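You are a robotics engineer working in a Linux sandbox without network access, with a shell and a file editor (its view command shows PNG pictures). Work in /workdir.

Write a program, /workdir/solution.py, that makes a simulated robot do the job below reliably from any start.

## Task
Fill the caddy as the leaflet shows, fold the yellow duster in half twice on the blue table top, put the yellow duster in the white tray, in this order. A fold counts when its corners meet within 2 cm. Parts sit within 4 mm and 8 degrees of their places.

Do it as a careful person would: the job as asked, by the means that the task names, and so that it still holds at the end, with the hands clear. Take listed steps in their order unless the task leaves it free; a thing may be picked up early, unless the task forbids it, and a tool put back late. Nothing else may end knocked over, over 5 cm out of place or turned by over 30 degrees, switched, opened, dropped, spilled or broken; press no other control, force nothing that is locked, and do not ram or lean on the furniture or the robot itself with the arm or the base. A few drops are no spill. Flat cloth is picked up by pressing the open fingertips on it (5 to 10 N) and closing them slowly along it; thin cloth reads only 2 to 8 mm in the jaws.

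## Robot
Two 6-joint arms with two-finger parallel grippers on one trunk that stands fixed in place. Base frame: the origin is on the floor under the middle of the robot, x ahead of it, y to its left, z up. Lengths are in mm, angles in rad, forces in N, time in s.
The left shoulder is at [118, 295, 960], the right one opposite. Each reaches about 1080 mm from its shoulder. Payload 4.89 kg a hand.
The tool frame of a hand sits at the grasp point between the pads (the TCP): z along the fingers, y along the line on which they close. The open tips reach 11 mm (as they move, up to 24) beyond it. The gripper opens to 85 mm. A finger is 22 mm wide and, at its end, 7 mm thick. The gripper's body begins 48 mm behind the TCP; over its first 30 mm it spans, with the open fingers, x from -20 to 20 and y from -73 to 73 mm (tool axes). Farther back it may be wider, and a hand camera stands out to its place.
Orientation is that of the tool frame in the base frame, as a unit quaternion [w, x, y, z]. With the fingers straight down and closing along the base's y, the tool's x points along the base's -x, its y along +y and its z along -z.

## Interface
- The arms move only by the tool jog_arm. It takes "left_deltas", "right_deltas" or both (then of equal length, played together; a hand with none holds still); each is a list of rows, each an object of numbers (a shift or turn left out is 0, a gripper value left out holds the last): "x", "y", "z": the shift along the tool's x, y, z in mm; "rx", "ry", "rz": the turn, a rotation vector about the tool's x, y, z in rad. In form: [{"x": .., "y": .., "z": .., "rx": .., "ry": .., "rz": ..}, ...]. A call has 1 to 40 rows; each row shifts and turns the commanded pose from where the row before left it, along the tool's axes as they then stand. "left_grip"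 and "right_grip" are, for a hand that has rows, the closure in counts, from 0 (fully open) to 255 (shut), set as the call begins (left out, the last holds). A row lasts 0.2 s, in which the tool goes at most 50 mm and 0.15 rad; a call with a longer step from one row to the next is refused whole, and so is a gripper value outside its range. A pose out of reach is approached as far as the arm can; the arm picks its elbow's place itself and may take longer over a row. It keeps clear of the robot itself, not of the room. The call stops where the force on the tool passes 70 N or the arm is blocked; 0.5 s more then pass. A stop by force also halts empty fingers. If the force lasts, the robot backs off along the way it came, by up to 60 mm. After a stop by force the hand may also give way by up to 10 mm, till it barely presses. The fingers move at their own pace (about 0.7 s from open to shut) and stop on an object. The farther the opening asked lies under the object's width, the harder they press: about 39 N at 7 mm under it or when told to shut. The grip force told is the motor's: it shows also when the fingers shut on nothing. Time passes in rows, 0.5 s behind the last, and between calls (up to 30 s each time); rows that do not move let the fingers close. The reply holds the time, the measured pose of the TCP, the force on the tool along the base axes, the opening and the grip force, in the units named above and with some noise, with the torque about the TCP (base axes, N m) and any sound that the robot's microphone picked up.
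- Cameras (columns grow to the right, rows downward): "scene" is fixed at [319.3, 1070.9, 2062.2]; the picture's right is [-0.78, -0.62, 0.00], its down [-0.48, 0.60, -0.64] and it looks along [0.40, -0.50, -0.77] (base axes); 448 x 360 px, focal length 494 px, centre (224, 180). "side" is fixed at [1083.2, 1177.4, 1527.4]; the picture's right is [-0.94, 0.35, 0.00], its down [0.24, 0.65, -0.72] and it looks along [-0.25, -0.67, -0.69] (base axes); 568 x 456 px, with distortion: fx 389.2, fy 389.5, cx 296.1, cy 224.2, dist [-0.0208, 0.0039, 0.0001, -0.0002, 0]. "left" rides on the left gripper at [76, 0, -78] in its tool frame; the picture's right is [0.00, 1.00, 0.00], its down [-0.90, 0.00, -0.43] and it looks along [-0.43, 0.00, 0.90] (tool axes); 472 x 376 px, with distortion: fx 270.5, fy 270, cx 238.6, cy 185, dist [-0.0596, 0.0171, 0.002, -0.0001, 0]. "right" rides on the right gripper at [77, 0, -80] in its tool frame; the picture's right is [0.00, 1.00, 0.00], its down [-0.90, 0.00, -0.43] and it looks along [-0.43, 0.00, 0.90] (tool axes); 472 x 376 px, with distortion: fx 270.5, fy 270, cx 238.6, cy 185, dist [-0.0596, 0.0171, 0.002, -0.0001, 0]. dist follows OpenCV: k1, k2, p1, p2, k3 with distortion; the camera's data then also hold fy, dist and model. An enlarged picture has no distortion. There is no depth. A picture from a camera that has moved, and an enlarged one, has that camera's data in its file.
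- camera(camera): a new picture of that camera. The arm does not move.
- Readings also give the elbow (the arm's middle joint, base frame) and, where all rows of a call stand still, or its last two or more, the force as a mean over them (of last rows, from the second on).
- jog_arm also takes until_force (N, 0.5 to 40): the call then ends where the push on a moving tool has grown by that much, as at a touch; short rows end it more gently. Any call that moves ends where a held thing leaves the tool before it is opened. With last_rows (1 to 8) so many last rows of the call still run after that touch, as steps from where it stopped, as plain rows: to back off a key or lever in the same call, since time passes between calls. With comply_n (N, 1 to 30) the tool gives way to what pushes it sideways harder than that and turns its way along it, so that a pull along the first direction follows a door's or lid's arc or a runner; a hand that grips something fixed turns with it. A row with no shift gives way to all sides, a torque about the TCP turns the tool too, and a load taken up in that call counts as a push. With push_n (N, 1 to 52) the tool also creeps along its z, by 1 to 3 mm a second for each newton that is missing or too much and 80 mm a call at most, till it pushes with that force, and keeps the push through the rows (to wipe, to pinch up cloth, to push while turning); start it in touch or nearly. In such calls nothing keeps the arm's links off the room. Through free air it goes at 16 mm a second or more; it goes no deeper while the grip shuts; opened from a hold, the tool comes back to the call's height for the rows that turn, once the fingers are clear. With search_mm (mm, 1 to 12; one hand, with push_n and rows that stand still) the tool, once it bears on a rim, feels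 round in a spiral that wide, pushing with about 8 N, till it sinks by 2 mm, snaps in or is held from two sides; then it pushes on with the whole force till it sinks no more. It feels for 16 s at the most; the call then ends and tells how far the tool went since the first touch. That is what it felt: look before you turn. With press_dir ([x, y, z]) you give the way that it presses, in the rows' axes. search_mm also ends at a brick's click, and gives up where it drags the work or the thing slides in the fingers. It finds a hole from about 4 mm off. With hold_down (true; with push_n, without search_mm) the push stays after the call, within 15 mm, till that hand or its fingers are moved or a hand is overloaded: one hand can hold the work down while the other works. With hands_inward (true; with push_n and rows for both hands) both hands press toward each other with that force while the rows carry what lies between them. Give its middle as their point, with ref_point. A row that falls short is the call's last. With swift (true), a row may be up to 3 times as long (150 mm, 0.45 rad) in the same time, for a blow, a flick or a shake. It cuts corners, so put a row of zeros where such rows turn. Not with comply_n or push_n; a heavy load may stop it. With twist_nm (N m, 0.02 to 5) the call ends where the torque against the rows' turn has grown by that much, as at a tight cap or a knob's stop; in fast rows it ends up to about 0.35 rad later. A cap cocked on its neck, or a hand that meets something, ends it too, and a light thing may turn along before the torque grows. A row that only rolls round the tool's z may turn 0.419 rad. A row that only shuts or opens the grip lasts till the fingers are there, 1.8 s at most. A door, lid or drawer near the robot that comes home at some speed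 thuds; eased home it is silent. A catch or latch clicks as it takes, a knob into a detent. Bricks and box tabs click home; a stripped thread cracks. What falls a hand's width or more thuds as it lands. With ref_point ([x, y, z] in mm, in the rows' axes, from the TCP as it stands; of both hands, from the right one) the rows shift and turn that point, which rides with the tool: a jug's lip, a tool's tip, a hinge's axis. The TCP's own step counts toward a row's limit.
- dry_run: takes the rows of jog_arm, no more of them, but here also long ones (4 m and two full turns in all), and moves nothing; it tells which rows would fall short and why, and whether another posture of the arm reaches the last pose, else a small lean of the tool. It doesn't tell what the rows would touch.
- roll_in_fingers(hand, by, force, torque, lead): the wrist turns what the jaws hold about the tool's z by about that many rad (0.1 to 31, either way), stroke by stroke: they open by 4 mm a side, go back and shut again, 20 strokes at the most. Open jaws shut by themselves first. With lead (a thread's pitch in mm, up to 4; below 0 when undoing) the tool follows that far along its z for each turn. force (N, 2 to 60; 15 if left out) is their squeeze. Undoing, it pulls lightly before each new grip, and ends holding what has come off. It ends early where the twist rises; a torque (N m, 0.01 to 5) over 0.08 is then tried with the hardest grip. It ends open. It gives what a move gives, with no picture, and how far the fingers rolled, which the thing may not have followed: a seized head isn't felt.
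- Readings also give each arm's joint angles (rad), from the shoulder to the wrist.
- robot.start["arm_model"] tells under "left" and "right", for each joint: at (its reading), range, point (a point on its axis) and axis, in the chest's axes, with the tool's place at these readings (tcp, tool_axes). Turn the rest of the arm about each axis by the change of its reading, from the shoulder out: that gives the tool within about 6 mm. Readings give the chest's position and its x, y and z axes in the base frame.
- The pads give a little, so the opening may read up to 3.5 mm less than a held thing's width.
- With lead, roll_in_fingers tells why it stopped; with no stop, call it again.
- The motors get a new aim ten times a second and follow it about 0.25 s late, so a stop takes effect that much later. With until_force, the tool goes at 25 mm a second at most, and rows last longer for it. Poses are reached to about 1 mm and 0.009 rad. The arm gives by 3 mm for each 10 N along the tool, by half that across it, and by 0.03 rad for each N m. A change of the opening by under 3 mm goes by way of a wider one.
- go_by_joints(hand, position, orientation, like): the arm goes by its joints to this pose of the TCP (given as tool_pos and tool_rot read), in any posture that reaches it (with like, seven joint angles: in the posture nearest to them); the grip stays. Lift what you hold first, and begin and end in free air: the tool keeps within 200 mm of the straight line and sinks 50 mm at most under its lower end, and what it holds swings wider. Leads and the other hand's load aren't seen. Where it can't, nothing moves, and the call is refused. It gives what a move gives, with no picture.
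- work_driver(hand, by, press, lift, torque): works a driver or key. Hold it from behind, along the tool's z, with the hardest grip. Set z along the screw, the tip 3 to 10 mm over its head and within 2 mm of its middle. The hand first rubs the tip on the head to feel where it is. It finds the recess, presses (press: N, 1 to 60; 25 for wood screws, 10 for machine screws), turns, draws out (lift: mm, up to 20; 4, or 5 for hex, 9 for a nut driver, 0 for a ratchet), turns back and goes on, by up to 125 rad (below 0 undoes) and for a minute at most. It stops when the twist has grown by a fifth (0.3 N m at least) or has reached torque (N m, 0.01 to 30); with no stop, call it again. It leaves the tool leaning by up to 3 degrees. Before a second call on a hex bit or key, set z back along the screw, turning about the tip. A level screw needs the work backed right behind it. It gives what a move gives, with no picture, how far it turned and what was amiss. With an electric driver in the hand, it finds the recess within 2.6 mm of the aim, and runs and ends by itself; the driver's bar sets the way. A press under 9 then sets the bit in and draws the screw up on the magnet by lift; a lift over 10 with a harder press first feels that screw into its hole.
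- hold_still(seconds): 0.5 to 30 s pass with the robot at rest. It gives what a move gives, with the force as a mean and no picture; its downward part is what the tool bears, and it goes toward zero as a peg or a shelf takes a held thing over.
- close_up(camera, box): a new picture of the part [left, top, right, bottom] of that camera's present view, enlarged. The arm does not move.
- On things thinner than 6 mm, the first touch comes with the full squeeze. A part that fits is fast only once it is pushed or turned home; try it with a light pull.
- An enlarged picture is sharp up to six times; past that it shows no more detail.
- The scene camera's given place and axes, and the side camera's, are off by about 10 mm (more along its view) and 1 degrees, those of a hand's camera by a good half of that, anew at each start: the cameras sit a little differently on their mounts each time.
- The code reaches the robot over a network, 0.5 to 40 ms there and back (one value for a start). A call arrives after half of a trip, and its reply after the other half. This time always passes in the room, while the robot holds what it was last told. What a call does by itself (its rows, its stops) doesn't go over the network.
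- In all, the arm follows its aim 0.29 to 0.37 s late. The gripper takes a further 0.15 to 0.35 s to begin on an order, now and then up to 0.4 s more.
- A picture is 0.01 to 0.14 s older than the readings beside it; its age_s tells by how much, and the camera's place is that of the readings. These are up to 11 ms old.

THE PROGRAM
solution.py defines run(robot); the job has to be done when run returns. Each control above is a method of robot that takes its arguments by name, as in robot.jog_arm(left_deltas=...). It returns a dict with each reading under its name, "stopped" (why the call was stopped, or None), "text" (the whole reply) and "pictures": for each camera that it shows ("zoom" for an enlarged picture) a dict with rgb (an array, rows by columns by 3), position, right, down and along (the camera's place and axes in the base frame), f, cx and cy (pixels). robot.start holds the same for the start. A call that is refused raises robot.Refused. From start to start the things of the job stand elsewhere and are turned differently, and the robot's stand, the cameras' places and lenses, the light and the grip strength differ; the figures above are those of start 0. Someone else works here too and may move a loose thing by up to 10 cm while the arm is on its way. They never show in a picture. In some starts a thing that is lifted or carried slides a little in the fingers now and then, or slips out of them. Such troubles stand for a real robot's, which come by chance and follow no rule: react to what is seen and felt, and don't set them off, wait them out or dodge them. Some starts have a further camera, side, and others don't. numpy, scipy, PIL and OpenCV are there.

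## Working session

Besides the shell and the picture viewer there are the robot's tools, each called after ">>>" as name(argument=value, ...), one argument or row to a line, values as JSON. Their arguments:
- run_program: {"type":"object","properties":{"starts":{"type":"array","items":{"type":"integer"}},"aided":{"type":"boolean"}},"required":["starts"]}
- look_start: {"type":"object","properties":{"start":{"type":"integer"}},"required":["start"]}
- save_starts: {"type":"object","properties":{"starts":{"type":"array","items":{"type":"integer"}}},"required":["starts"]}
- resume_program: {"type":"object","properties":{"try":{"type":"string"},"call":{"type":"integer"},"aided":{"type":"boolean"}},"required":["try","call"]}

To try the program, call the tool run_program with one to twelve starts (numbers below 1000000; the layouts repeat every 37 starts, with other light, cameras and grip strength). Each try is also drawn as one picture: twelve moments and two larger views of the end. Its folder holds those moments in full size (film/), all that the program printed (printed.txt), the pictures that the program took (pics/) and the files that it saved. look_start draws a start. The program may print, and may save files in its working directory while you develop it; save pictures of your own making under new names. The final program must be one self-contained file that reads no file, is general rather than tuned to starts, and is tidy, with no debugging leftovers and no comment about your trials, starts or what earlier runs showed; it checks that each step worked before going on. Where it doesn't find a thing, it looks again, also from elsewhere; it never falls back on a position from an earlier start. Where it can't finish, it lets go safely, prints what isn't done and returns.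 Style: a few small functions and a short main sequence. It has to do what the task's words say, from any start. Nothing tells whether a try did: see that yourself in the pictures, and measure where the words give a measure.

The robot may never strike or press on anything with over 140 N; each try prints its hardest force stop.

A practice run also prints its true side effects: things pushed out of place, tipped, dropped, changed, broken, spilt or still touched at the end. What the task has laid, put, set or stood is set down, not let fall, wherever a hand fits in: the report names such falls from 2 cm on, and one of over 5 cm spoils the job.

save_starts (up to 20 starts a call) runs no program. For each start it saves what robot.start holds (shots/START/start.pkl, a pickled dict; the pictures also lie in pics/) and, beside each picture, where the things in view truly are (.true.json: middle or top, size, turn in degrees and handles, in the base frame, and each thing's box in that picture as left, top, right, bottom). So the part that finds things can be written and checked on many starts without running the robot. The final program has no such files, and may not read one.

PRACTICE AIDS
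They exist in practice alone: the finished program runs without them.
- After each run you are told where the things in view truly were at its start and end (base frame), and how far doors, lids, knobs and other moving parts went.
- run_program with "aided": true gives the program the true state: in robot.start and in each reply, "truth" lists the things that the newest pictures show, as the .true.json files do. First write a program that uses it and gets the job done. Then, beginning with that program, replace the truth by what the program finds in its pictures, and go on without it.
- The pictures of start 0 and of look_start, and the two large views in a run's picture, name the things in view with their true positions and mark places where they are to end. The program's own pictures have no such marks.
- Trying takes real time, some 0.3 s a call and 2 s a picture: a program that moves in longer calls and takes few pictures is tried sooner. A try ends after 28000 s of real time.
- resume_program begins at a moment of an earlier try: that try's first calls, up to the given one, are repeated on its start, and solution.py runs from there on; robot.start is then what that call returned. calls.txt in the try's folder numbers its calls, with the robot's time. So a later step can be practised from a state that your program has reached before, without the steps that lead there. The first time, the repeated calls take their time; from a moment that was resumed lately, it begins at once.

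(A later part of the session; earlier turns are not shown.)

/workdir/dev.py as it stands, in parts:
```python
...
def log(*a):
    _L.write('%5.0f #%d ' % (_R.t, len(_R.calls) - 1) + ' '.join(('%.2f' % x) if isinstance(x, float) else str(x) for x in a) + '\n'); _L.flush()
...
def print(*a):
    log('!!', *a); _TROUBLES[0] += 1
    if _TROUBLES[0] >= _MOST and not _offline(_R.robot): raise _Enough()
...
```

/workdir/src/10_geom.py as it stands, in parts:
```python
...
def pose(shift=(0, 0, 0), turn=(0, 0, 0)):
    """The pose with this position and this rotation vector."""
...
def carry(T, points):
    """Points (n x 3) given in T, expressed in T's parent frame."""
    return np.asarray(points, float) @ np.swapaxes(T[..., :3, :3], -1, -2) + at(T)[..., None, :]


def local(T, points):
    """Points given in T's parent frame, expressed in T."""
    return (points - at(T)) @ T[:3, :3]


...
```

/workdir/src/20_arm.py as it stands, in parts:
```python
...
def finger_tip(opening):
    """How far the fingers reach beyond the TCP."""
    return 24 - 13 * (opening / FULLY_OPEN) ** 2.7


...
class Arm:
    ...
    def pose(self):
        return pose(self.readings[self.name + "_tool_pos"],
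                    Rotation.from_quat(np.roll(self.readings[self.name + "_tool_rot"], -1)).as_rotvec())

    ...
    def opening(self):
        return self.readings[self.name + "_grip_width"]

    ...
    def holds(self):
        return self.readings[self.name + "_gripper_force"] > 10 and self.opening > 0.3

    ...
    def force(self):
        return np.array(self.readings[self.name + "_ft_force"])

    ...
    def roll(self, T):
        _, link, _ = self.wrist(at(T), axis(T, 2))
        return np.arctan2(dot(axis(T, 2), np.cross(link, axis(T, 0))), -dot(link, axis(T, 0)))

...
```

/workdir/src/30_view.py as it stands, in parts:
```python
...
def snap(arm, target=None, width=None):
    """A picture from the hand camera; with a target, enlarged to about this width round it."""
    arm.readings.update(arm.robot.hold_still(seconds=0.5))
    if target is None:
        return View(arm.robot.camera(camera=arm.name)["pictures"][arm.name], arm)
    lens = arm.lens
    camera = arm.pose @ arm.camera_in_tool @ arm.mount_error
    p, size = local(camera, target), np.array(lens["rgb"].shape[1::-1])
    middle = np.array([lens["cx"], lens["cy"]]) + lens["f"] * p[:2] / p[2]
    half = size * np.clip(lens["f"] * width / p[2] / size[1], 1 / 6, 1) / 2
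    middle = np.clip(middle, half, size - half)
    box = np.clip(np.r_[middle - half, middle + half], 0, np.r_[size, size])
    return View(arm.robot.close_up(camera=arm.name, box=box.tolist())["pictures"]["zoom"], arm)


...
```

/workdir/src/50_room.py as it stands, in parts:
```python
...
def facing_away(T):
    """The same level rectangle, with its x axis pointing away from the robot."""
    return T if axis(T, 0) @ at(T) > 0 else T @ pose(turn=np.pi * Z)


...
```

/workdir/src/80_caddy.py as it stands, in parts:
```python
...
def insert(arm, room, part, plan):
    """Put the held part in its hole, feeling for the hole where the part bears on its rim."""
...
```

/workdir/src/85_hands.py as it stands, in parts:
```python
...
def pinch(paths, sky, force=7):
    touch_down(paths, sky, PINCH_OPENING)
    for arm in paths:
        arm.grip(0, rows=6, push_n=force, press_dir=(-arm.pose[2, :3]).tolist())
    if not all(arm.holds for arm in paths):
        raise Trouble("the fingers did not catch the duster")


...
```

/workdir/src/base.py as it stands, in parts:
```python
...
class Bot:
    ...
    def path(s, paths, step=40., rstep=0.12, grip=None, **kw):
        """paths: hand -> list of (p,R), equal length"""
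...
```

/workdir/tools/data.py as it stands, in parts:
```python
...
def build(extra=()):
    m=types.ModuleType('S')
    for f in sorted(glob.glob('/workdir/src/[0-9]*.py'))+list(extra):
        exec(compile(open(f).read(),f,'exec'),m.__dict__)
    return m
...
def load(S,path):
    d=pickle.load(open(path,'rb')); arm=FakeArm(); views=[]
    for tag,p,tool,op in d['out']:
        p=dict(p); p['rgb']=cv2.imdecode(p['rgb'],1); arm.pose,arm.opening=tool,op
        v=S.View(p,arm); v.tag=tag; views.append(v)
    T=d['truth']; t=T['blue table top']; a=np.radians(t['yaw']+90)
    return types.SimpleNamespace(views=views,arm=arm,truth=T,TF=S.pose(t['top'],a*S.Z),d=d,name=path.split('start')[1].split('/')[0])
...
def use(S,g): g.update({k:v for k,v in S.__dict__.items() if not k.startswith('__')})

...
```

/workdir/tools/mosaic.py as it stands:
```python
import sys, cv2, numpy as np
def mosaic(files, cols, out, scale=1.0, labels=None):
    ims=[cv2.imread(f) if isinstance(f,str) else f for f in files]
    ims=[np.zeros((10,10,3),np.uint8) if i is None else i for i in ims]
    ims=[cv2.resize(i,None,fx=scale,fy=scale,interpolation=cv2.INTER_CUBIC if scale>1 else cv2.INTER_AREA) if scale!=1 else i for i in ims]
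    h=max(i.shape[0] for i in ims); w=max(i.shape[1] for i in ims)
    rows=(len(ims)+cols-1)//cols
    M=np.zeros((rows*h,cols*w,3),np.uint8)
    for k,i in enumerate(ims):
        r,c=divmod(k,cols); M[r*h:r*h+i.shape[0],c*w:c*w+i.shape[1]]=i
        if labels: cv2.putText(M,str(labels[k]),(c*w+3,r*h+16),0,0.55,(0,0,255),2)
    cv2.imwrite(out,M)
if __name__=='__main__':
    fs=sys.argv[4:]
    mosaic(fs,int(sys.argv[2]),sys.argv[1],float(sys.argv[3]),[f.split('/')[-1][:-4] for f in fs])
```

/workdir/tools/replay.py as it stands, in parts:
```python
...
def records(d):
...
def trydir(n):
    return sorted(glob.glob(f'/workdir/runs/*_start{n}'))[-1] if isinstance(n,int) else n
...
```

```bash
cd /workdir; cat > tools/lg.sh <<'EOF'
#!/bin/bash
# lg.sh dir : cloth lines of a log
grep -v "inspect\|seated\|lowered\|hold \|plan \|caddy\|room\|survey\|sank" $1/log.txt | sed 's/array//g; s/  */ /g' | tr -d '\n' | sed 's/\( *[0-9]* #[0-9]*\)/\n\1/g'; echo
EOF
chmod +x tools/lg.sh; ls runs/019_start154; for s in 165 176 170; do echo == $s; tools/lg.sh runs/019_start$s | cut -c1-190; done
```

```text
calls.txt
film
film.png
log.txt
pics
printed.txt
rec.pkl
solution.py
== 165

 0 #0 {'splay': 0, 'inset': 22, 'short': 22, 'two': 'relay'}
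 204 #127 seen 0.22 w 85.2 85.2 [[-110,-35,1],[-65,-102,23],[-234,-63,1],[-222,29,1]] 0.23
 204 #127 way 1 [[ -77. -88. 0.] [-212. 14. 0.]] [[ 25. -133. 12.] [-265. 157. 12.]] [([15., 7., 7., 0., 0., 0., 0., 0., 0.]), ([ 7., 15., 7., 7., 0., 0., 0., 0., 0.])]
 236 #139 pinched w 7.9 2.1 [[-106,-38,1],[-70,-102,38],[-234,-63,1],[-221,27,16]] 0.22
 239 #140 lifted w 3.5 2.1 [[-249,-234,82],[-249,-271,304],[-347,-181,25],[-415,-102,279]] 0.20
 241 #141 span 247.97 -0.25
 242 #142 span 268.17 -0.05
 243 #143 span 287.77 0.05
 245 #144 span 308.17 0.00
 246 #145 span 328.27 0.40
 247 #146 span 347.77 -0.25
 248 #147 span 367.97 0.60
 250 #148 span 387.57 0.40
 251 #149 span 406.07 3.25
 252 #150 hung w 3.5 2.1 [[-290,-256,107],[-184,-335,277],[-323,-199,33],[-480,-38,251]] 0.18
 257 #151 laid w 3.5 2.1 [[-155,-129,1],[21,-129,55],[-277,-138,3],[-275,166,28]] 0.46
 279 #166 seen 0.50 w 85.1 39.8 [[-144,-146,1],[44,-128,37],[-273,-139,3],[-224,149,1]] 0.49
 279 #166 pair 2 [11.1 0.5 4.4 3.2]
 279 #166 way 5 [[ 22. -129. 0.] [-254. -127. 0.]] [[ 54. 59. 12.] [-222. 133. 12.]] [([0., 0., 0., 0., 0., 0., 0., 0., 7.]), ([ 7., 7., 15., 21., 23., 21., 15., 7., 15.])]
 305 #178 !! the fingers did not catch the duster
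 305 #178 trouble w 0.0 0.0 [[-144,-146,1],[45,-127,36],[-273,-139,3],[-224,149,1]] 0.49
 326 #193 seen 0.50 w 85.4 40.0 [[-144,-146,1],[45,-129,36],[-273,-139,3],[-224,149,1]] 0.49
 326 #193 pair 2 [10.6 1.9 4.4 4.5]
 326 #193 way 5 [[ 23. -133. 0.] [-254. -127. 0.]] [[ 54. 59. 12.] [-222. 133. 12.]] [([0., 0., 0., 0., 0., 0., 0., 0., 7.]), ([ 7., 7., 15., 21., 23., 21., 15., 7., 15.])]
 348 #206 !! the fingers did not catch the duster
 348 #206 trouble w 0.0 0.2 [[-144,-146,1],[45,-129,36],[-273,-139,3],[-224,149,1]] 0.49
 368 #221 seen 0.50 w 85.0 40.0 [[-144,-146,1],[45,-129,36],[-273,-139,3],[-224,149,1]] 0.49
 368 #221 pair 2 [10.6 1.9 4.4 3.4]
 368 #221 way 5 [[ 23. -132. 0.] [-254. -127. 0.]] [[ 54. 59. 12.] [-222. 133. 12.]] [([0., 0., 0., 0., 0., 0., 0., 0., 7.]), ([ 7., 7., 15., 21., 23., 21., 15., 7., 15.])]
 389 #232 !! the fingers did not catch the duster
 389 #232 trouble w 0.0 0.0 [[-144,-146,1],[44,-128,36],[-273,-139,3],[-224,149,1]] 0.49
 410 #247 seen 0.50 w 85.0 39.8 [[-144,-146,1],[44,-128,36],[-273,-139,3],[-224,149,1]] 0.49
 410 #247 pair 2 [9.9 0.5 5.3 4.2]
 410 #247 way 5 [[ 22. -132. 0.] [-255. -127. 0.]] [[ 54. 59. 12.] [-222. 133. 12.]] [([0., 0., 0., 0., 0., 0., 0., 0., 7.]), ([ 7., 7., 15., 21., 23., 21., 15., 7., 15.])]
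 438 #260 !! the fingers did not catch the duster
 438 #260 trouble w 1.6 0.0 [[-144,-146,1],[45,-130,34],[-273,-139,3],[-224,149,1]] 0.50
 459 #275 seen 0.50 w 85.3 39.8 [[-144,-146,1],[46,-139,34],[-273,-139,3],[-224,149,1]] 0.50
 459 #275 end, cpu 39.53
== 176

 0 #0 {'splay': 40, 'inset': 22, 'short': 22, 'two': 'single'}
 184 #110 aside wheel brush True
 249 #157 seen 0.22 w 85.4 85.5 [[-109,-35,1],[-65,-101,23],[-234,-63,1],[-220,29,1]] 0.23
 249 #157 way 1 [[ -78. -88. 0.] [-211. 14. 0.]] [[ 25. -145. 12.] [-265. 145. 12.]] [([15., 15., 7., 0., 0., 0., 0., 0., 0.]), ([ 7., 15., 7., 7., 0., 0., 0., 0., 0.])]
 280 #166 !! the fingers did not catch the duster
 280 #166 trouble w 3.9 2.4 [[-107,-37,2],[-70,-96,29],[-235,-63,1],[-217,28,10]] 0.22
 303 #181 seen 0.23 w 85.4 40.2 [[-107,-34,1],[-61,-97,24],[-238,-67,1],[-232,28,7]] 0.24
 303 #181 way 1 [[ -74. -85. 0.] [-222. 13. 0.]] [[ 25. -145. 12.] [-265. 145. 12.]] [([15., 15., 7., 0., 0., 0., 0., 0., 0.]), ([7., 7., 7., 7., 0., 0., 0., 0., 0.])]
 335 #192 !! the fingers did not catch the duster
 335 #192 trouble w 7.7 2.6 [[-105,-34,1],[-61,-97,21],[-238,-67,1],[-227,22,21]] 0.24
 358 #207 seen 0.24 w 85.2 40.5 [[-104,-33,1],[-58,-98,18],[-238,-67,1],[-234,32,3]] 0.25
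 358 #207 way 1 [[ -71. -86. 0.] [-223. 17. 0.]] [[ 25. -145. 12.] [-265. 145. 12.]] [([7., 7., 7., 0., 0., 0., 0., 0., 0.]), ([7., 7., 7., 0., 0., 0., 0., 0., 0.])]
 393 #219 !! the fingers did not catch the duster
 393 #219 trouble w 8.1 2.4 [[-102,-34,1],[-59,-100,26],[-238,-67,1],[-232,27,15]] 0.24
 415 #234 seen 0.24 w 85.1 40.5 [[-102,-33,1],[-55,-100,17],[-238,-67,1],[-243,29,6]] 0.25
 415 #234 way 1 [[ -68. -87. 0.] [-231. 16. 0.]] [[ 25. -145. 12.] [-265. 145. 12.]] [([7., 7., 0., 0., 0., 0., 0., 0., 0.]), ([7., 7., 7., 0., 0., 0., 0., 0., 0.])]
 445 #246 pinched w 7.4 1.8 [[-101,-34,1],[-59,-100,26],[-239,-67,1],[-241,28,9]] 0.24
 449 #247 lifted w 3.6 1.8 [[-209,-225,78],[-226,-303,274],[-345,-188,27],[-426,-107,268]] 0.21
 451 #248 hung w 3.6 1.8 [[-258,-230,108],[-139,-326,254],[-294,-169,39],[-449,-17,255]] 0.18
 455 #249 laid w 3.6 1.8 [[-165,-148,1],[34,-153,27],[-242,-99,1],[-273,155,21]] 0.45
 477 #264 seen 0.52 w 85.2 39.7 [[-172,-141,1],[26,-163,20],[-240,-101,1],[-270,149,5]] 0.52
 477 #264 pair 0 [ 6.8 0.4 21.9 4.5]
 477 #264 way 4 [[-174. -163. 0.] [-253. 136. 0.]] [[ 54. 59. 12.] [-222. 133. 12.]] [([0., 0., 0., 0., 0., 0., 0., 0., 7.]), ([ 0., 0., 0., 7., 21., 15., 7., 0., 0.])]
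 506 #276 !! the fingers did not catch the duster
 506 #276 trouble w 0.0 3.5 [[-173,-141,1],[23,-177,1],[-247,-104,1],[-256,142,26]] 0.54
 529 #291 seen 0.55 w 85.1 40.1 [[-170,-142,1],[22,-177,1],[-250,-102,1],[-277,139,14]] 0.54
 529 #291 end, cpu 41.86
== 170

 0 #0 {'splay': 70, 'inset': 4, 'short': 4, 'two': 'slide'}
 192 #126 seen 0.22 w 84.8 85.2 [[-110,-26,1],[-65,-93,23],[-234,-55,1],[-221,38,1]] 0.23
 192 #126 way 4 [[-212. 22. 0.] [ -77. -80. 0.]] [[-125. 174. 12.] [ -19. -222. 12.]] [([38., 7., 7., 7., 0., 0., 0., 0., 39.]), ([30., 32., 17., 0., 0., 0., 0., 0., 17.])]
 224 #136 !! the fingers did not catch the duster
 224 #136 trouble w 0.0 2.6 [[-104,-38,1],[-68,-80,31],[-235,-54,1],[-221,38,0]] 0.22
 247 #151 seen 0.23 w 85.2 39.4 [[-104,-34,1],[-65,-84,27],[-236,-56,1],[-233,37,1]] 0.24
 247 #151 way 5 [[-222. 23. 0.] [ -79. -73. 0.]] [[-125. 174. 12.] [ -19. -222. 12.]] [([30., 7., 7., 7., 0., 0., 0., 0., 39.]), ([23., 32., 17., 0., 0., 0., 0., 0., 17.])]
 280 #162 !! the fingers did not catch the duster
 280 #162 trouble w 0.4 2.6 [[-97,-46,1],[-71,-73,30],[-238,-56,1],[-233,38,1]] 0.23
 303 #177 seen 0.24 w 85.2 40.0 [[-98,-35,1],[-62,-77,26],[-238,-56,1],[-236,40,1]] 0.25
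 303 #177 way 5 [[-225. 26. 0.] [ -76. -66. 0.]] [[-125. 174. 12.] [ -19. -222. 12.]] [([30., 15., 7., 0., 0., 0., 0., 0., 39.]), ([30., 31., 17., 7., 0., 0., 0., 0., 17.])]
 331 #188 !! the fingers did not catch the duster
 331 #188 trouble w 0.0 2.6 [[-94,-40,1],[-69,-67,29],[-239,-56,1],[-236,41,0]] 0.24
 355 #203 seen 0.24 w 84.8 39.7 [[-98,-27,1],[-63,-72,28],[-240,-56,1],[-243,39,1]] 0.25
 355 #203 way 5 [[-231. 26. 0.] [ -77. -61. 0.]] [[-125. 174. 12.] [ -19. -222. 12.]] [([38., 7., 7., 0., 0., 0., 0., 0., 39.]), ([30., 32., 17., 7., 0., 0., 0., 0., 17.])]
 388 #215 !! the fingers did not catch the duster
 388 #215 trouble w 0.0 4.3 [[-96,-38,1],[-67,-67,27],[-241,-56,1],[-243,39,0]] 0.24
 411 #230 seen 0.24 w 85.2 39.7 [[-98,-25,1],[-60,-67,27],[-241,-57,1],[-248,38,1]] 0.25
 411 #230 way 5 [[-235. 25. 0.] [ -75. -58. 0.]] [[-125. 174. 12.] [ -19. -222. 12.]] [([30., 7., 7., 0., 0., 0., 0., 0., 39.]), ([30., 31., 17., 7., 0., 0., 0., 0., 17.])]
 443 #241 !! the fingers did not catch the duster
 443 #241 trouble w 0.3 3.8 [[-92,-36,1],[-69,-56,29],[-243,-57,1],[-248,39,1]] 0.24
 468 #256 seen 0.24 w 84.9 40.9 [[-96,-25,1],[-60,-59,28],[-243,-57,1],[-250,39,1]] 0.25
 468 #256 end, cpu 43.09
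```

```bash
cd /workdir; cat tools/pics.py tools/cases.py tools/data.py; cat shots/6/pics/000_scene.true.json | python3 -c "
import json,sys
d=json.load(sys.stdin)
for t in (d if isinstance(d,list) else d.get('things',d)):
    if 'duster' in str(t.get('name')) or 'tray' in str(t.get('name')): print(t)
"
```

```text
"""pics.py cols scale start:call ... : pictures of the given calls of the newest try at each start"""
import sys; sys.path.insert(0,'/workdir/tools')
from replay import *
F=[];L=[];C={}
for a in sys.argv[3:]:
    n,c=a.split(':'); d=trydir(int(n)) if '_' not in n else '/workdir/runs/'+n.replace('_','_start')
    R=C.setdefault(d,None) or records(d); C[d]=R
    lo,hi=(list(map(int,c.split('-')))*2)[:2]
    ks=[k for k in range(lo,min(hi+1,len(R))) if R[k][2].get('pictures')] or [max(k for k in range(lo+1) if R[k][2].get('pictures'))]
    for k in ks:
        for p in R[k][2]['pictures'].values(): F.append(p['file']); L.append(f'{n}:{k}')
mosaic(F,int(sys.argv[1]),'/workdir/view/a.png',float(sys.argv[2]),L)
"""Case(S, dir): room and arm after explore (cached), views and truth at any call."""
import sys,os; sys.path.insert(0,'/workdir/tools')
from replay import *
class Case:
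    def __init__(s,S,d,fresh=False):
        s.S,s.d=S,trydir(d); s.name=s.d.split('start')[-1]; s.R=records(s.d); f=s.d+'/room.pkl'
        rb=Replay(s.d); s.readings=dict(rb.start); arms=[S.Arm(rb,n,s.readings) for n in ('left','right')]
        if fresh or not os.path.exists(f):
            table=S.find_table(rb,arms); main,helper=sorted(arms,key=lambda a:S.norm(a.shoulder-S.at(table))); S.park(helper)
            room=S.explore(main,table)
            pickle.dump((main.name,main.mount_error,main.balance,{k:v for k,v in room.__dict__.items() if k not in('chart','fine')}),open(f,'wb'))
        name,me,bal,rd=pickle.load(open(f,'rb'))
        s.arm,s.helper=arms if name=='left' else arms[::-1]; s.arm.mount_error,s.arm.balance=me,bal
        s.room=S.Room(rd['table']); s.room.__dict__.update(rd)
    def goto(s,k):
        for n,kw,r in s.R[:k+1]: s.readings.update({a:b for a,b in r.items() if a!='pictures'})
    def view(s,k):
        s.goto(k); p=list(decode(s.R[k][2])['pictures'].values())[0]; return s.S.View(p,s.arm)
    def pictured(s,a,b): return [k for k in range(a,min(b+1,len(s.R))) if s.R[k][2].get('pictures')]
    def truth(s,k):
        T={}
        for n,kw,r in s.R[:k+1]:
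            for t in r.get('truth') or []: T[t['name']]=t
        return T
    def log(s): return [(int(l.split('#')[1].split()[0]),l.split('#')[1].split(None,1)[1].strip()) for l in open(s.d+'/log.txt') if ' #' in l]
def part(S,word): return [p for p in S.PARTS if word in p.name][0]
"""Offline access to the collected picture sets."""
import sys,pickle,glob,types; sys.path.insert(0,'/workdir/tools'); sys.path.insert(0,'/workdir')
import numpy as np, cv2
from mosaic import mosaic
def build(extra=()):
    m=types.ModuleType('S')
    for f in sorted(glob.glob('/workdir/src/[0-9]*.py'))+list(extra):
        exec(compile(open(f).read(),f,'exec'),m.__dict__)
    return m
class FakeArm:
    def __init__(s): s.mount_error=np.eye(4); s.balance=None; s.pose=None; s.opening=None
def load(S,path):
    d=pickle.load(open(path,'rb')); arm=FakeArm(); views=[]
    for tag,p,tool,op in d['out']:
        p=dict(p); p['rgb']=cv2.imdecode(p['rgb'],1); arm.pose,arm.opening=tool,op
        v=S.View(p,arm); v.tag=tag; views.append(v)
    T=d['truth']; t=T['blue table top']; a=np.radians(t['yaw']+90)
    return types.SimpleNamespace(views=views,arm=arm,truth=T,TF=S.pose(t['top'],a*S.Z),d=d,name=path.split('start')[1].split('/')[0])
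def sets(): return sorted(glob.glob('/workdir/runs/*/data.pkl'))
def bgr(v): return np.clip(v.rgb[:,:,::-1],0,255).astype(np.uint8).copy()
def calibrate(S,D):
    t=D.truth['track care caddy']; T=S.pose(np.array(t['centre'])*[1,1,0]+[0,0,771],np.radians(t['yaw']+90)*S.Z)
    vs=[D.views[i] for i in (1,2,3,4,5,7,11,12)]
    D.caddy,q=S.fit_edges(S.CADDY,T,vs,(9,9,9,6,6,4,3,2,1.5,1.5),[30,30,30,0,0,.1],calibrate=True); return q
def true_pose(S,D,part):
    """upright parts only"""
    t=D.truth[part.name]; return S.pose(np.array(t['centre'])-[0,0,t['size'][2]/2],np.radians(t['yaw']+90)*S.Z)
def draw(S,v,shape,T,im=None,s=1,col=(0,255,0)):
    im=cv2.resize(bgr(v),None,fx=s,fy=s,interpolation=cv2.INTER_CUBIC) if im is None else im
    p,t=shape.edges(S.local(T,S.at(v.camera)))
    for q in (v.project(S.carry(T,p))+.5)*s-.5: cv2.circle(im,tuple(np.round(q*4).astype(int).tolist()),4,col,-1,cv2.LINE_AA,2)
    return im
def use(S,g): g.update({k:v for k,v in S.__dict__.items() if not k.startswith('__')})

PAL=dict(table=(120,80,40),wood=(90,130,150),brass=(0,120,120),white=(255,255,255),black=(60,60,60),yellow=(0,255,255),blue=(255,0,0),red=(0,0,255),pink=(200,100,255),orange=(0,120,255))
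def classes(v):
    im=np.zeros(v.rgb.shape,np.uint8); im[:]=(0,90,0)
    for n in ['brass','table','wood','white','black','yellow','blue','red','pink','orange']: im[v.shows[n]]=PAL[n]
    im[v.clear==0]//=3
    return im
{'name': 'yellow duster', 'centre': [614.0, -480.0, 758.0], 'corners': [[628.0, -368.0, 741.0], [502.0, -425.0, 753.0], [646.0, -570.0, 763.0], [711.0, -491.0, 760.0]], 'top_z': 797.0, 'own_corners': [[661.0, -491.0, 741.0], [646.0, -570.0, 763.0], [553.0, -424.0, 741.0], [628.0, -368.0, 741.0]], 'lies_open': 0.23, 'box': [191, 142, 236, 171]}
{'name': 'white tray inside', 'top': [416.0, -746.0, 744.0], 'size': [212.0, 212.0], 'yaw': -168.0}
{'name': 'white tray', 'centre': [416.0, -746.0, 751.0], 'size': [220.0, 220.0, 22.0], 'yaw': -168.0, 'tilt': 0, 'foot_top_z': [740.0, 762.0], 'box': [202, 104, 255, 137]}
```

```bash
cd /workdir; for s in 191 174; do echo == $s; tools/lg.sh runs/019_start$s | cut -c1-170; done; python3 tools/pics.py 4 0.8 165:120-127 165:158-166 176:257-264
```

```text
== 191

 0 #0 {'splay': 70, 'inset': 22, 'short': 22, 'two': 'slide'}
 235 #132 seen 0.22 w 85.3 85.2 [[-110,-25,1],[-65,-92,23],[-234,-54,1],[-221,39,1]] 0.23
 235 #132 way 1 [[ -78. -79. 0.] [-211. 23. 0.]] [[ 25. -121. 12.] [-265. 169. 12.]] [([7., 7., 7., 0., 0., 0., 0., 0., 0.]), ([23., 21., 17., 7., 0., 0., 0., 0., 7.])]
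 267 #144 pinched w 3.6 2.0 [[-107,-29,1],[-68,-86,27],[-235,-53,1],[-223,33,4]] 0.22
 272 #145 lifted w 3.6 2.0 [[-230,-225,92],[-238,-270,287],[-331,-158,23],[-415,-89,266]] 0.21
 273 #146 span 250.05 0.60
 274 #147 span 269.84 -0.30
 276 #148 span 290.85 0.20
 277 #149 span 310.94 0.40
 278 #150 span 331.54 0.20
 280 #151 span 351.44 -0.05
 281 #152 span 371.98 1.45
 282 #153 span 389.90 3.75
 283 #154 hung w 3.6 2.0 [[-251,-202,134],[-142,-301,271],[-296,-161,37],[-448,6,251]] 0.21
 288 #155 laid w 3.6 2.0 [[-152,-99,3],[32,-129,37],[-273,-72,1],[-280,179,14]] 0.43
 311 #170 seen 0.49 w 85.1 39.9 [[-149,-104,7],[42,-124,19],[-272,-71,1],[-242,164,8]] 0.48
 311 #170 pair 2 [17.2 2.2 1.1 2.9]
 311 #170 way 5 [[ 22. -116. 0.] [-254. -83. 0.]] [[ 54. 71. 12.] [-222. 145. 12.]] [([ 0., 0., 0., 0., 0., 0., 0., 0., 15.]), ([15., 15., 23., 30., 30., 30., 23., 15., 1
 341 #182 pinched w 3.1 2.7 [[-151,-105,7],[36,-117,21],[-271,-79,1],[-239,165,6]] 0.46
 345 #183 lifted w 3.1 2.7 [[4,-263,121],[-11,-237,345],[-311,-169,318],[-292,-164,69]] 0.12
 346 #184 hung w 3.1 2.7 [[-13,-299,123],[-19,-259,345],[-314,-173,319],[-292,-165,71]] 0.12
 351 #185 laid w 3.1 2.7 [[36,-127,2],[64,69,39],[-237,152,12],[-292,-86,1]] 0.70
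 373 #200 seen 0.79 w 84.9 39.6 [[35,-127,2],[80,97,21],[-238,151,4],[-292,-86,1]] 0.76
 373 #200 pair 2 [5.8 0.7 8.1 4.4]
 373 #200 way 5 [[ 59. 92. 0.] [-221. 165. 9.]] [[ 54. 71. 12.] [-222. 145. 12.]] [([23., 0., 0., 0., 0., 0., 0., 0., 15.]), ([15., 15., 23., 23., 30., 30., 23., 15., 15.
 406 #211 moved wheel brush [4. 3. 0.] 0
 406 #211 !! the fingers did not catch the duster
 406 #211 trouble w 3.1 2.7 [[37,-127,2],[74,96,32],[-226,155,3],[-290,-77,1]] 0.73
 428 #226 seen 0.78 w 85.2 40.2 [[36,-128,2],[77,98,26],[-226,152,3],[-290,-77,1]] 0.76
 428 #226 pair 0 [5.2 3.6 8.4 5.6]
 428 #226 way 4 [[ 23. -110. 0.] [-272. -65. 0.]] [[ 54. 71. 12.] [-222. 145. 12.]] [([ 0., 0., 0., 0., 0., 0., 0., 0., 15.]), ([ 7., 15., 23., 26., 30., 30., 23., 15., 1
 457 #238 pinched w 2.0 2.4 [[39,-112,1],[80,95,26],[-238,138,3],[-289,-61,5]] 0.75
 461 #239 lifted w 2.0 2.4 [[-30,-307,357],[-24,-322,52],[-326,-189,47],[-334,-202,347]] 0.12
 462 #240 hung w 2.0 2.4 [[-29,-307,348],[-29,-310,41],[-333,-185,49],[-335,-204,345]] 0.12
 467 #241 laid w 2.5 2.4 [[68,68,18],[-1,-228,7],[-300,-87,1],[-237,149,15]] 0.89
 490 #256 seen 0.96 w 85.2 40.3 [[76,86,15],[-1,-228,7],[-300,-87,1],[-242,159,14]] 0.93
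 490 #256 quad [[-237.0, 162.0], [-313.0, -115.0], [-1.0, -226.0], [75.0, 83.0]]
 490 #256 fold [[75.0, 83.0], [-237.0, 162.0], [-313.0, -115.0], [-1.0, -226.0]] [([15., 0.]), ([15., 7.])]
 519 #268 pinched w 3.2 2.8 [[69,62,1],[-3,-219,6],[-297,-67,1],[-237,141,10]] 0.86
 524 #269 over w 3.2 2.8 [[2,-201,1],[-15,-223,14],[-300,-72,1],[-303,-96,17]] 0.43
 546 #284 seen 0.43 w 85.3 39.7 [[-5,-170,8],[-13,-226,7],[-298,-62,1],[-300,-76,22]] 0.43
 546 #284 quad [[-273.0, 23.0], [-317.0, -96.0], [-14.0, -223.0], [36.0, -87.0]]
 546 #284 slide [[-41.0, -139.0, 0.0], [-243.0, -53.0, 0.0]] [[-204.0, -125.0, 0.0], [-204.0, 94.0, 0.0]]
 574 #294 slid w 20.6 19.4 [[-220,-171,11],[-273,-184,9],[-236,139,1],[-247,136,21]] 0.43
 599 #309 seen 0.43 w 85.2 19.4 [[-220,-171,10],[-274,-184,9],[-236,139,1],[-247,136,21]] 0.43
 599 #309 quad [[-273.0, 138.0], [-274.0, -182.0], [-126.0, -177.0], [-148.0, 154.0]]
 599 #309 fold [[-148.0, 154.0], [-273.0, 138.0], [-274.0, -182.0], [-126.0, -177.0]] [([30., 30.]), ([30., 23.])]
 629 #321 pinched w 2.7 7.5 [[-204,-157,8],[-259,-175,9],[-234,133,1],[-243,122,16]] 0.40
 635 #322 over w 2.6 4.4 [[-210,-173,6],[-258,-173,8],[-222,-139,11],[-241,-157,23]] 0.20
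 659 #337 seen 0.20 w 85.1 40.0 [[-212,-179,3],[-258,-177,9],[-219,-137,17],[-238,-148,33]] 0.20
 659 #337 quad [[-273.0, -35.0], [-256.0, -177.0], [-112.0, -164.0], [-126.0, -32.0]]
 674 #343 pinched w 7.3 40.0 [[-209,-177,6],[-259,-182,0],[-224,-138,27],[-237,-156,25]] 0.20
 681 #344 hung w 4.0 40.0 [[-179,-456,5],[-142,-449,13],[-68,-544,276],[-73,-520,276]] 0.13
 687 #345 laid w 4.0 40.0 [[-197,-417,5],[-158,-410,8],[-114,-315,34],[-119,-293,33]] 0.18
 708 #360 seen 0.18 w 85.5 40.0 [[-197,-417,5],[-158,-410,8],[-118,-314,38],[-112,-287,42]] 0.19
 708 #360 end, cpu 62.21
== 174

 0 #0 {'splay': 40, 'inset': 10, 'short': 10, 'two': 'slide'}
 268 #154 moved cleaner bottle [-4. 1. 0.] 0
 296 #175 seen 0.22 w 85.1 85.1 [[-110,-34,1],[-65,-101,23],[-234,-62,1],[-221,31,1]] 0.23
 296 #175 way 7 [[-212. 15. 0.] [ -76. -86. 0.]] [[-125. 174. 12.] [ -19. -222. 12.]] [([ 7., 15., 7., 7., 0., 0., 0., 0., 39.]), ([15., 21., 21., 0., 0., 0., 0., 0., 15.
 328 #187 pinched w 1.8 2.8 [[-105,-34,2],[-76,-99,6],[-234,-62,1],[-223,32,7]] 0.23
 334 #188 lifted w 1.8 2.3 [[-298,-127,9],[-320,-217,265],[-337,-76,11],[-386,28,271]] 0.18
 335 #189 span 246.54 0.13
 337 #190 span 266.05 0.06
 338 #191 span 286.02 0.14
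 339 #192 span 305.97 0.54
 341 #193 span 326.71 -0.05
 342 #194 span 347.67 -0.05
 343 #195 span 368.33 -0.15
 344 #196 span 387.14 0.74
 346 #197 span 407.56 0.60
 347 #198 span 426.73 0.89
 348 #199 span 445.19 2.37
 350 #200 span 464.84 3.08
 351 #201 hung w 1.8 2.3 [[-299,-94,20],[-252,-296,247],[-305,-82,31],[-367,129,254]] 0.17
 356 #202 laid w 1.8 2.3 [[-232,-69,21],[-16,-231,19],[-267,-80,1],[-124,182,36]] 0.43
 381 #217 seen 0.45 w 85.1 40.3 [[-231,-69,21],[1,-228,7],[-267,-79,1],[-133,184,25]] 0.44
 381 #217 pair 2 [24.6 1. 6. 2.6]
 381 #217 way 6 [[-247. -71. 0.] [ -14. -212. 0.]] [[ 61. 78. 12.] [ -13. -198. 12.]] [([ 7., 0., 0., 0., 0., 0., 0., 0., 15.]), ([15., 15., 15., 0., 0., 0., 0., 0., 15.]
 411 #229 pinched w 2.6 4.5 [[-232,-82,12],[6,-220,15],[-252,-71,14],[-138,175,11]] 0.41
 417 #230 lifted w 2.6 2.6 [[-403,-91,95],[-384,-117,360],[-311,183,367],[-330,180,63]] 0.10
 418 #231 hung w 2.6 2.6 [[-413,-78,71],[-387,-119,334],[-309,183,342],[-309,177,36]] 0.08
 424 #232 laid w 2.6 2.6 [[-238,-188,6],[-14,-221,20],[55,82,23],[-212,136,1]] 0.74
 448 #247 seen 0.84 w 85.3 40.3 [[-243,-188,1],[8,-225,18],[39,83,16],[-212,136,1]] 0.81
 448 #247 pair 0 [ 3.1 13.6 7.7 5.3]
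 448 #247 way 7 [[-199. 118. 0.] [-225. -176. 0.]] [[ 61. 78. 12.] [ -13. -198. 12.]] [([ 0., 0., 0., 0., 0., 0., 0., 0., 15.]), ([ 0., 0., 0., 0., 0., 0., 0., 0., 15.])]
 478 #259 pinched w 2.3 2.1 [[-225,-185,2],[-2,-218,18],[28,92,16],[-198,133,5]] 0.78
 482 #260 lifted w 2.3 2.1 [[-388,-105,359],[-378,-126,86],[-308,185,59],[-307,194,362]] 0.12
 483 #261 hung w 2.3 2.1 [[-388,-107,330],[-367,-132,58],[-303,180,29],[-306,194,332]] 0.12
 489 #262 laid w 2.3 2.1 [[-14,-206,12],[-296,-167,1],[-233,161,13],[64,94,16]] 0.88
 511 #277 seen 0.92 w 84.9 40.4 [[-17,-209,16],[-296,-167,1],[-233,161,12],[67,99,14]] 0.89
 511 #277 pair 2 [1.2 4.1 1.1 6.9]
 511 #277 way 6 [[-220. 143. 0.] [-280. -153. 0.]] [[ 61. 78. 12.] [ -13. -198. 12.]] [([ 0., 0., 0., 0., 0., 0., 0., 0., 15.]), ([ 0., 0., 0., 0., 0., 0., 0., 0., 15.])]
 541 #289 pinched w 2.2 2.4 [[-34,-205,3],[-282,-165,1],[-216,161,11],[43,115,18]] 0.85
 544 #290 lifted w 2.2 2.4 [[-370,-114,54],[-387,-109,358],[-306,197,362],[-279,200,65]] 0.11
 546 #291 hung w 2.2 2.4 [[-364,-114,25],[-390,-109,328],[-307,197,333],[-284,201,35]] 0.12
 551 #292 laid w 2.2 2.4 [[-303,-141,1],[-18,-215,12],[66,94,14],[-207,181,11]] 0.87
 574 #307 seen 0.89 w 85.3 40.4 [[-303,-141,1],[-38,-213,6],[59,100,4],[-207,181,11]] 0.87
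 574 #307 pair 0 [3.8 2.3 4.9 1. ]
 574 #307 way 7 [[-196. 161. 9.] [-284. -130. 0.]] [[ 61. 78. 12.] [ -13. -198. 12.]] [([ 0., 0., 0., 0., 0., 0., 0., 0., 15.]), ([ 0., 0., 0., 0., 0., 0., 0., 0., 15.])]
 603 #319 pinched w 2.3 2.6 [[-286,-138,5],[-69,-204,4],[38,112,2],[-192,173,14]] 0.80
 606 #320 lifted w 2.3 2.6 [[-388,-106,360],[-376,-128,75],[-268,185,60],[-307,187,363]] 0.13
 608 #321 hung w 2.3 2.6 [[-387,-106,332],[-372,-129,48],[-269,186,31],[-309,190,334]] 0.13
 613 #322 laid w 2.3 2.6 [[-16,-208,18],[-296,-161,1],[-223,168,15],[63,88,16]] 0.89
 636 #337 seen 0.93 w 85.3 40.4 [[-11,-220,15],[-296,-161,1],[-223,169,13],[70,90,21]] 0.90
 636 #337 quad [[-224.0, 167.0], [-292.0, -160.0], [1.0, -220.0], [85.0, 83.0]]
 636 #337 fold [[85.0, 83.0], [1.0, -220.0], [-292.0, -160.0], [-224.0, 167.0]] [([30., 0.]), ([23., 0.])]
 667 #348 pinched w 3.1 2.4 [[-10,-216,8],[-281,-157,1],[-211,170,17],[65,76,16]] 0.89
 674 #349 over w 3.1 2.4 [[-284,-154,18],[-281,-152,1],[-213,173,20],[-217,146,23]] 0.40
 696 #364 seen 0.47 w 85.2 40.4 [[-310,-95,-35],[-292,-123,1],[-217,159,29],[-266,196,38]] 0.45
 696 #364 quad [[-267.0, 208.0], [-316.0, -106.0], [-166.0, -140.0], [-129.0, 157.0]]
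 696 #364 slide [[-202.0, 139.0, 0.0], [-237.0, -79.0, 0.0]] [[-194.0, 72.0, 0.0], [-137.0, -141.0, 0.0]]
 725 #374 slid w 19.8 20.4 [[-233,-204,1],[-170,-205,1],[-225,107,1],[-281,112,2]] 0.49
 748 #389 seen 0.51 w 85.2 20.4 [[-233,-204,1],[-170,-205,1],[-228,106,1],[-282,111,1]] 0.50
 748 #389 quad [[-141.0, 121.0], [-284.0, 105.0], [-230.0, -203.0], [-45.0, -170.0]]
 748 #389 fold [[-141.0, 121.0], [-284.0, 105.0], [-230.0, -203.0], [-45.0, -170.0]] [([30., 21.]), ([23., 15.])]
 773 #402 !! the fingers did not catch the duster
 773 #402 trouble w 2.6 0.0 [[-233,-204,1],[-170,-204,1],[-224,128,1],[-286,110,1]] 0.50
 795 #417 seen 0.52 w 85.3 39.6 [[-233,-204,1],[-170,-205,1],[-222,123,1],[-286,110,1]] 0.51
 795 #417 quad [[-136.0, 125.0], [-286.0, 107.0], [-230.0, -202.0], [-46.0, -170.0]]
 795 #417 end, cpu 50.18
```

View /workdir/view/a.png

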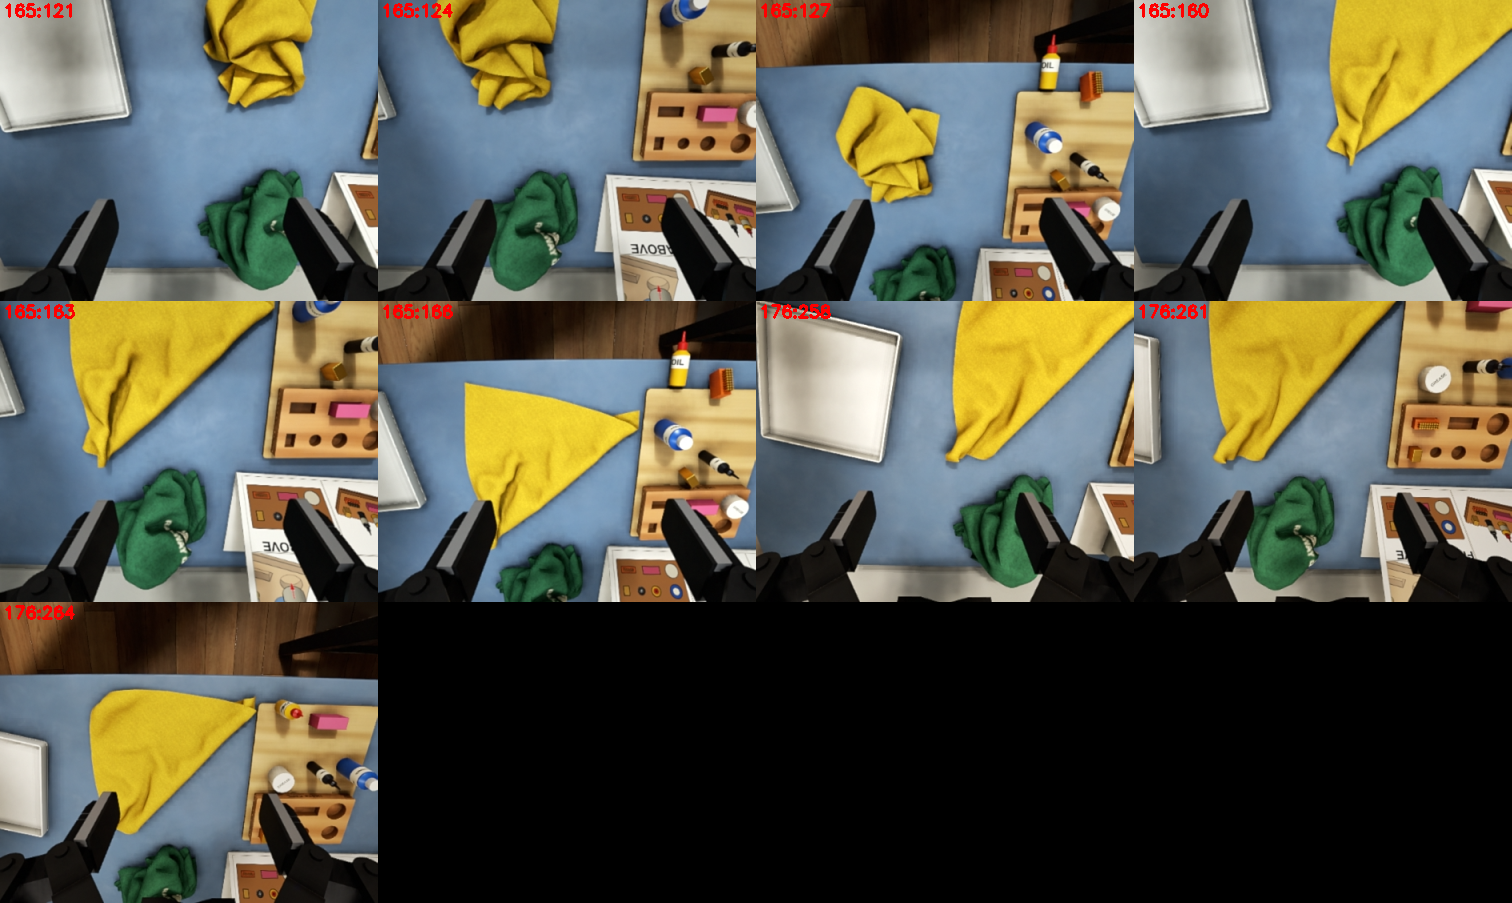

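```bash
cd /workdir; cat > tools/calls.py <<'EOF'
"""calls.py start a b : readings of calls a..b in the table frame"""
import sys; sys.path.insert(0,'/workdir/tools')
from cases import *
from data import *
S=build(); use(S,globals()); np.set_printoptions(suppress=True,precision=1,linewidth=220)
def table_of(R):
    for n,k,r in R:
        for t in r.get('truth') or []:
            if t['name']=='blue table top': return facing_away(pose(t['top'],np.radians(t['yaw']+90)*Z))
if __name__=='__main__':
  n=sys.argv[1]; d=trydir(int(n)) if '_' not in n else '/workdir/runs/'+n.replace('_','_start')
  R=records(d); T=table_of(R)
  for k in range(int(sys.argv[2]),int(sys.argv[3])+1):
    name,kw,r=R[k]
    if 'left_tool_pos' not in r or name in('camera','close_up'): continue
    s=''
    for a in ('left','right'):
        if a+'_deltas' in kw or name!='jog_arm':
            P=pose(r[a+'_tool_pos'],Rotation.from_quat(np.roll(r[a+'_tool_rot'],-1)).as_rotvec()); w=r[a+'_grip_width']
            s+=' %s tip%s w%.1f g%.0f F%s'%(a[0],local(T,carry(P,[finger_tip(w)*Z])[0]),w,r[a+'_gripper_force'],np.array(r[a+'_ft_force']))
    print(k,'%.1f'%r['time_s'],{q.replace('_deltas',''):v for q,v in kw.items() if q!='press_dir'},s,(r.get('stopped') or '')[:25])
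EOF
python3 tools/calls.py 165 167 178; python3 tools/calls.py 191 257 270;  python3 tools/calls.py 176 160 166; python3 tools/calls.py 174 345 350
```

```text
167 284.6 {'right': 13, 'right_grip': 135}  r tip[  18.6 -124.8   70.6] w39.9 g0 F[-0.1 -0.6  1. ] 
168 289.2 {'left': 27, 'left_grip': 135}  l tip[-307.7  -75.6  338.4] w39.8 g0 F[-0.6  0.3  0.3] 
169 290.3 {'right': 2}  r tip[  17.1 -125.1   40.9] w39.9 g0 F[ 0.  -0.4 -0.2] 
170 291.4 {'right': 2}  r tip[  17.3 -125.3   41.8] w39.9 g0 F[ 0.7  0.6 -0.6] 
171 292.7 {'until_force': 4, 'right': 11}  r tip[  16.9 -124.6   35.1] w39.9 g0 F[-0.7  0.3 -0.4] 
172 293.6 {'left': 9}  l tip[-307.7  -75.5  338. ] w39.8 g0 F[ 0.5 -0.3 -0.1] 
173 294.4 {'left': 9}  l tip[-307.7  -75.5  338. ] w39.8 g0 F[ 0.2 -0.3  0.3] 
174 295.3 {'left': 9}  l tip[-307.7  -75.5  338. ] w39.8 g0 F[ 1.  -0.3  1. ] 
175 296.2 {'until_force': 4, 'left': 40}  l tip[-307.7  -75.5  338. ] w39.8 g0 F[-0.3 -0.3  0.3] 
176 297.1 {'until_force': 4, 'left': 31}  l tip[-307.7  -75.5  338. ] w39.8 g0 F[-0.1  0.9 -0.1] 
177 303.0 {'push_n': 7, 'right': 6, 'right_grip': 255}  r tip[  16.9 -124.6   33.4] w0.0 g28 F[0.  0.2 0.7] 
178 304.7 {'push_n': 7, 'left': 6, 'left_grip': 255}  l tip[-307.5  -75.5  336.4] w0.0 g27 F[ 0.7 -0.2 -0.3] 
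257 493.7 {'right': 11, 'right_grip': 135}  r tip[50.  63.3 72.6] w40.0 g0 F[ 0.4 -0.1 -0.1] 
258 498.0 {'left': 25, 'left_grip': 135}  l tip[-276.7  155.3  338.1] w40.3 g0 F[-0.5  0.1 -0.9] 
259 499.1 {'right': 2}  r tip[43.5 63.9 42.8] w40.0 g0 F[ 0.3  0.1 -0.6] 
260 500.3 {'right': 2}  r tip[44.7 62.6 43.7] w40.0 g0 F[0.  0.3 0.7] 
261 501.4 {'right': 2}  r tip[45.7 60.9 44.8] w40.0 g0 F[-0.1  0.   0.1] 
262 504.1 {'until_force': 4, 'right': 11}  r tip[44.9 62.7  3.9] w40.6 g0 F[-0.9  0.1  1.4] stopped in row 11 (right 
263 506.7 {'left': 9}  l tip[-225.7  129.8   44.7] w40.3 g0 F[-0.5 -1.5 -0.1] 
264 507.8 {'left': 2}  l tip[-229.7  130.6   44.8] w40.3 g0 F[ 0.1 -0.7 -0.1] 
265 508.9 {'left': 2}  l tip[-228.6  131.5   44.5] w40.3 g0 F[-0.5  0.9  0.4] 
266 511.6 {'until_force': 4, 'left': 11}  l tip[-229.6  131.5    4.7] w40.3 g0 F[-0.3 -0.3  1. ] stopped in row 11 (left h
267 515.3 {'push_n': 7, 'right': 6, 'right_grip': 255}  r tip[46.4 61.1  3.9] w3.2 g31 F[ 1.2 -0.4  6.9] 
268 518.8 {'push_n': 7, 'left': 6, 'left_grip': 255}  l tip[-227.6  131.4    4.5] w2.8 g31 F[-1.2 -0.3  6.6] 
269 524.4 {'right': 24, 'left': 24}  l tip[-294.5 -106.7    9.3] w2.8 g31 F[ 1.6 -3.   1.7] r tip[ -20.2 -201.6    7.9] w3.2 g31 F[-1.2  3.1  2.3] 
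270 525.9 {'right': 1, 'right_grip': 135, 'left': 1, 'left_grip': 135}  l tip[-295.1 -105.5   10.1] w39.7 g0 F[-0.5  0.5  0.7] r tip[ -19.3 -201.3    8.6] w39.8 g0 F[-0.8 -0.6 -1.1] 
160 260.8 {'right': 2}  r tip[-82.9 -83.6  43.6] w40.4 g0 F[ 0.9 -0.5  0.5] 
161 263.4 {'until_force': 4, 'right': 11}  r tip[-84.  -82.    3.4] w40.4 g0 F[-0.6 -0.5  2.1] stopped in row 11 (right 
162 265.9 {'left': 9}  l tip[-218.8   18.2   42.5] w39.7 g0 F[ 0.  -1.   0.1] 
163 266.9 {'left': 2}  l tip[-217.3   19.1   42.5] w39.7 g0 F[-0.3  0.8  0.7] 
164 269.6 {'until_force': 4, 'left': 11}  l tip[-215.    18.9    1.8] w39.9 g0 F[-0.7  0.1  0.5] stopped in row 11 (left h
165 273.5 {'push_n': 7, 'right': 6, 'right_grip': 255}  r tip[-83.9 -82.1   3.3] w3.9 g43 F[ 0.4 -0.3  6.5] 
166 280.1 {'push_n': 7, 'left': 6, 'left_grip': 255}  l tip[-214.3   18.5    1.5] w2.4 g7 F[-0.1  0.7  6.2] 
345 657.2 {'right': 2}  r tip[  -8.1 -195.    45.4] w40.4 g0 F[0.5 0.6 0. ] 
346 660.0 {'until_force': 4, 'right': 11}  r tip[  -9.6 -195.1    5.7] w40.4 g0 F[ 0.  -0.9  0.9] stopped in row 11 (right 
347 663.9 {'push_n': 7, 'left': 6, 'left_grip': 255}  l tip[64.9 70.8  6.7] w3.1 g39 F[-0.7  0.   7. ] 
348 666.8 {'push_n': 7, 'right': 6, 'right_grip': 255}  r tip[  -9.5 -193.9    5.8] w2.4 g39 F[-0.6  0.3  8.2] 
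349 673.9 {'left': 32, 'right': 32}  l tip[-223.4  144.3    9.2] w3.1 g39 F[ -0.7 -11.5   8.1] r tip[-284.8 -135.1    8.4] w2.4 g39 F[2.3 7.2 1.6] 
350 676.4 {'left': 1, 'left_grip': 135, 'right': 1, 'right_grip': 135}  l tip[-224.4  142.9   11.1] w39.7 g0 F[-0.2 -0.4 -0.6] r tip[-285.1 -134.4   10.5] w40.4 g0 F[0.6 0.4 0.4] 
```

```bash
cd /workdir; sed -n 168,180p runs/019_start165/calls.txt | cut -c1-200; python3 tools/pics.py 3 1.15 191:247 191:256 191:275 191:284 191:300 191:309 191:328 191:337 191:360
```

```text
168 289.2 s jog_arm
169 290.3 s jog_arm
170 291.4 s jog_arm
171 292.7 s jog_arm
172 293.6 s jog_arm
173 294.4 s jog_arm
174 295.3 s jog_arm
175 296.2 s jog_arm
176 297.1 s jog_arm
177 303.0 s jog_arm
178 304.7 s jog_arm
179 306.2 s jog_arm
180 307.0 s jog_arm
```

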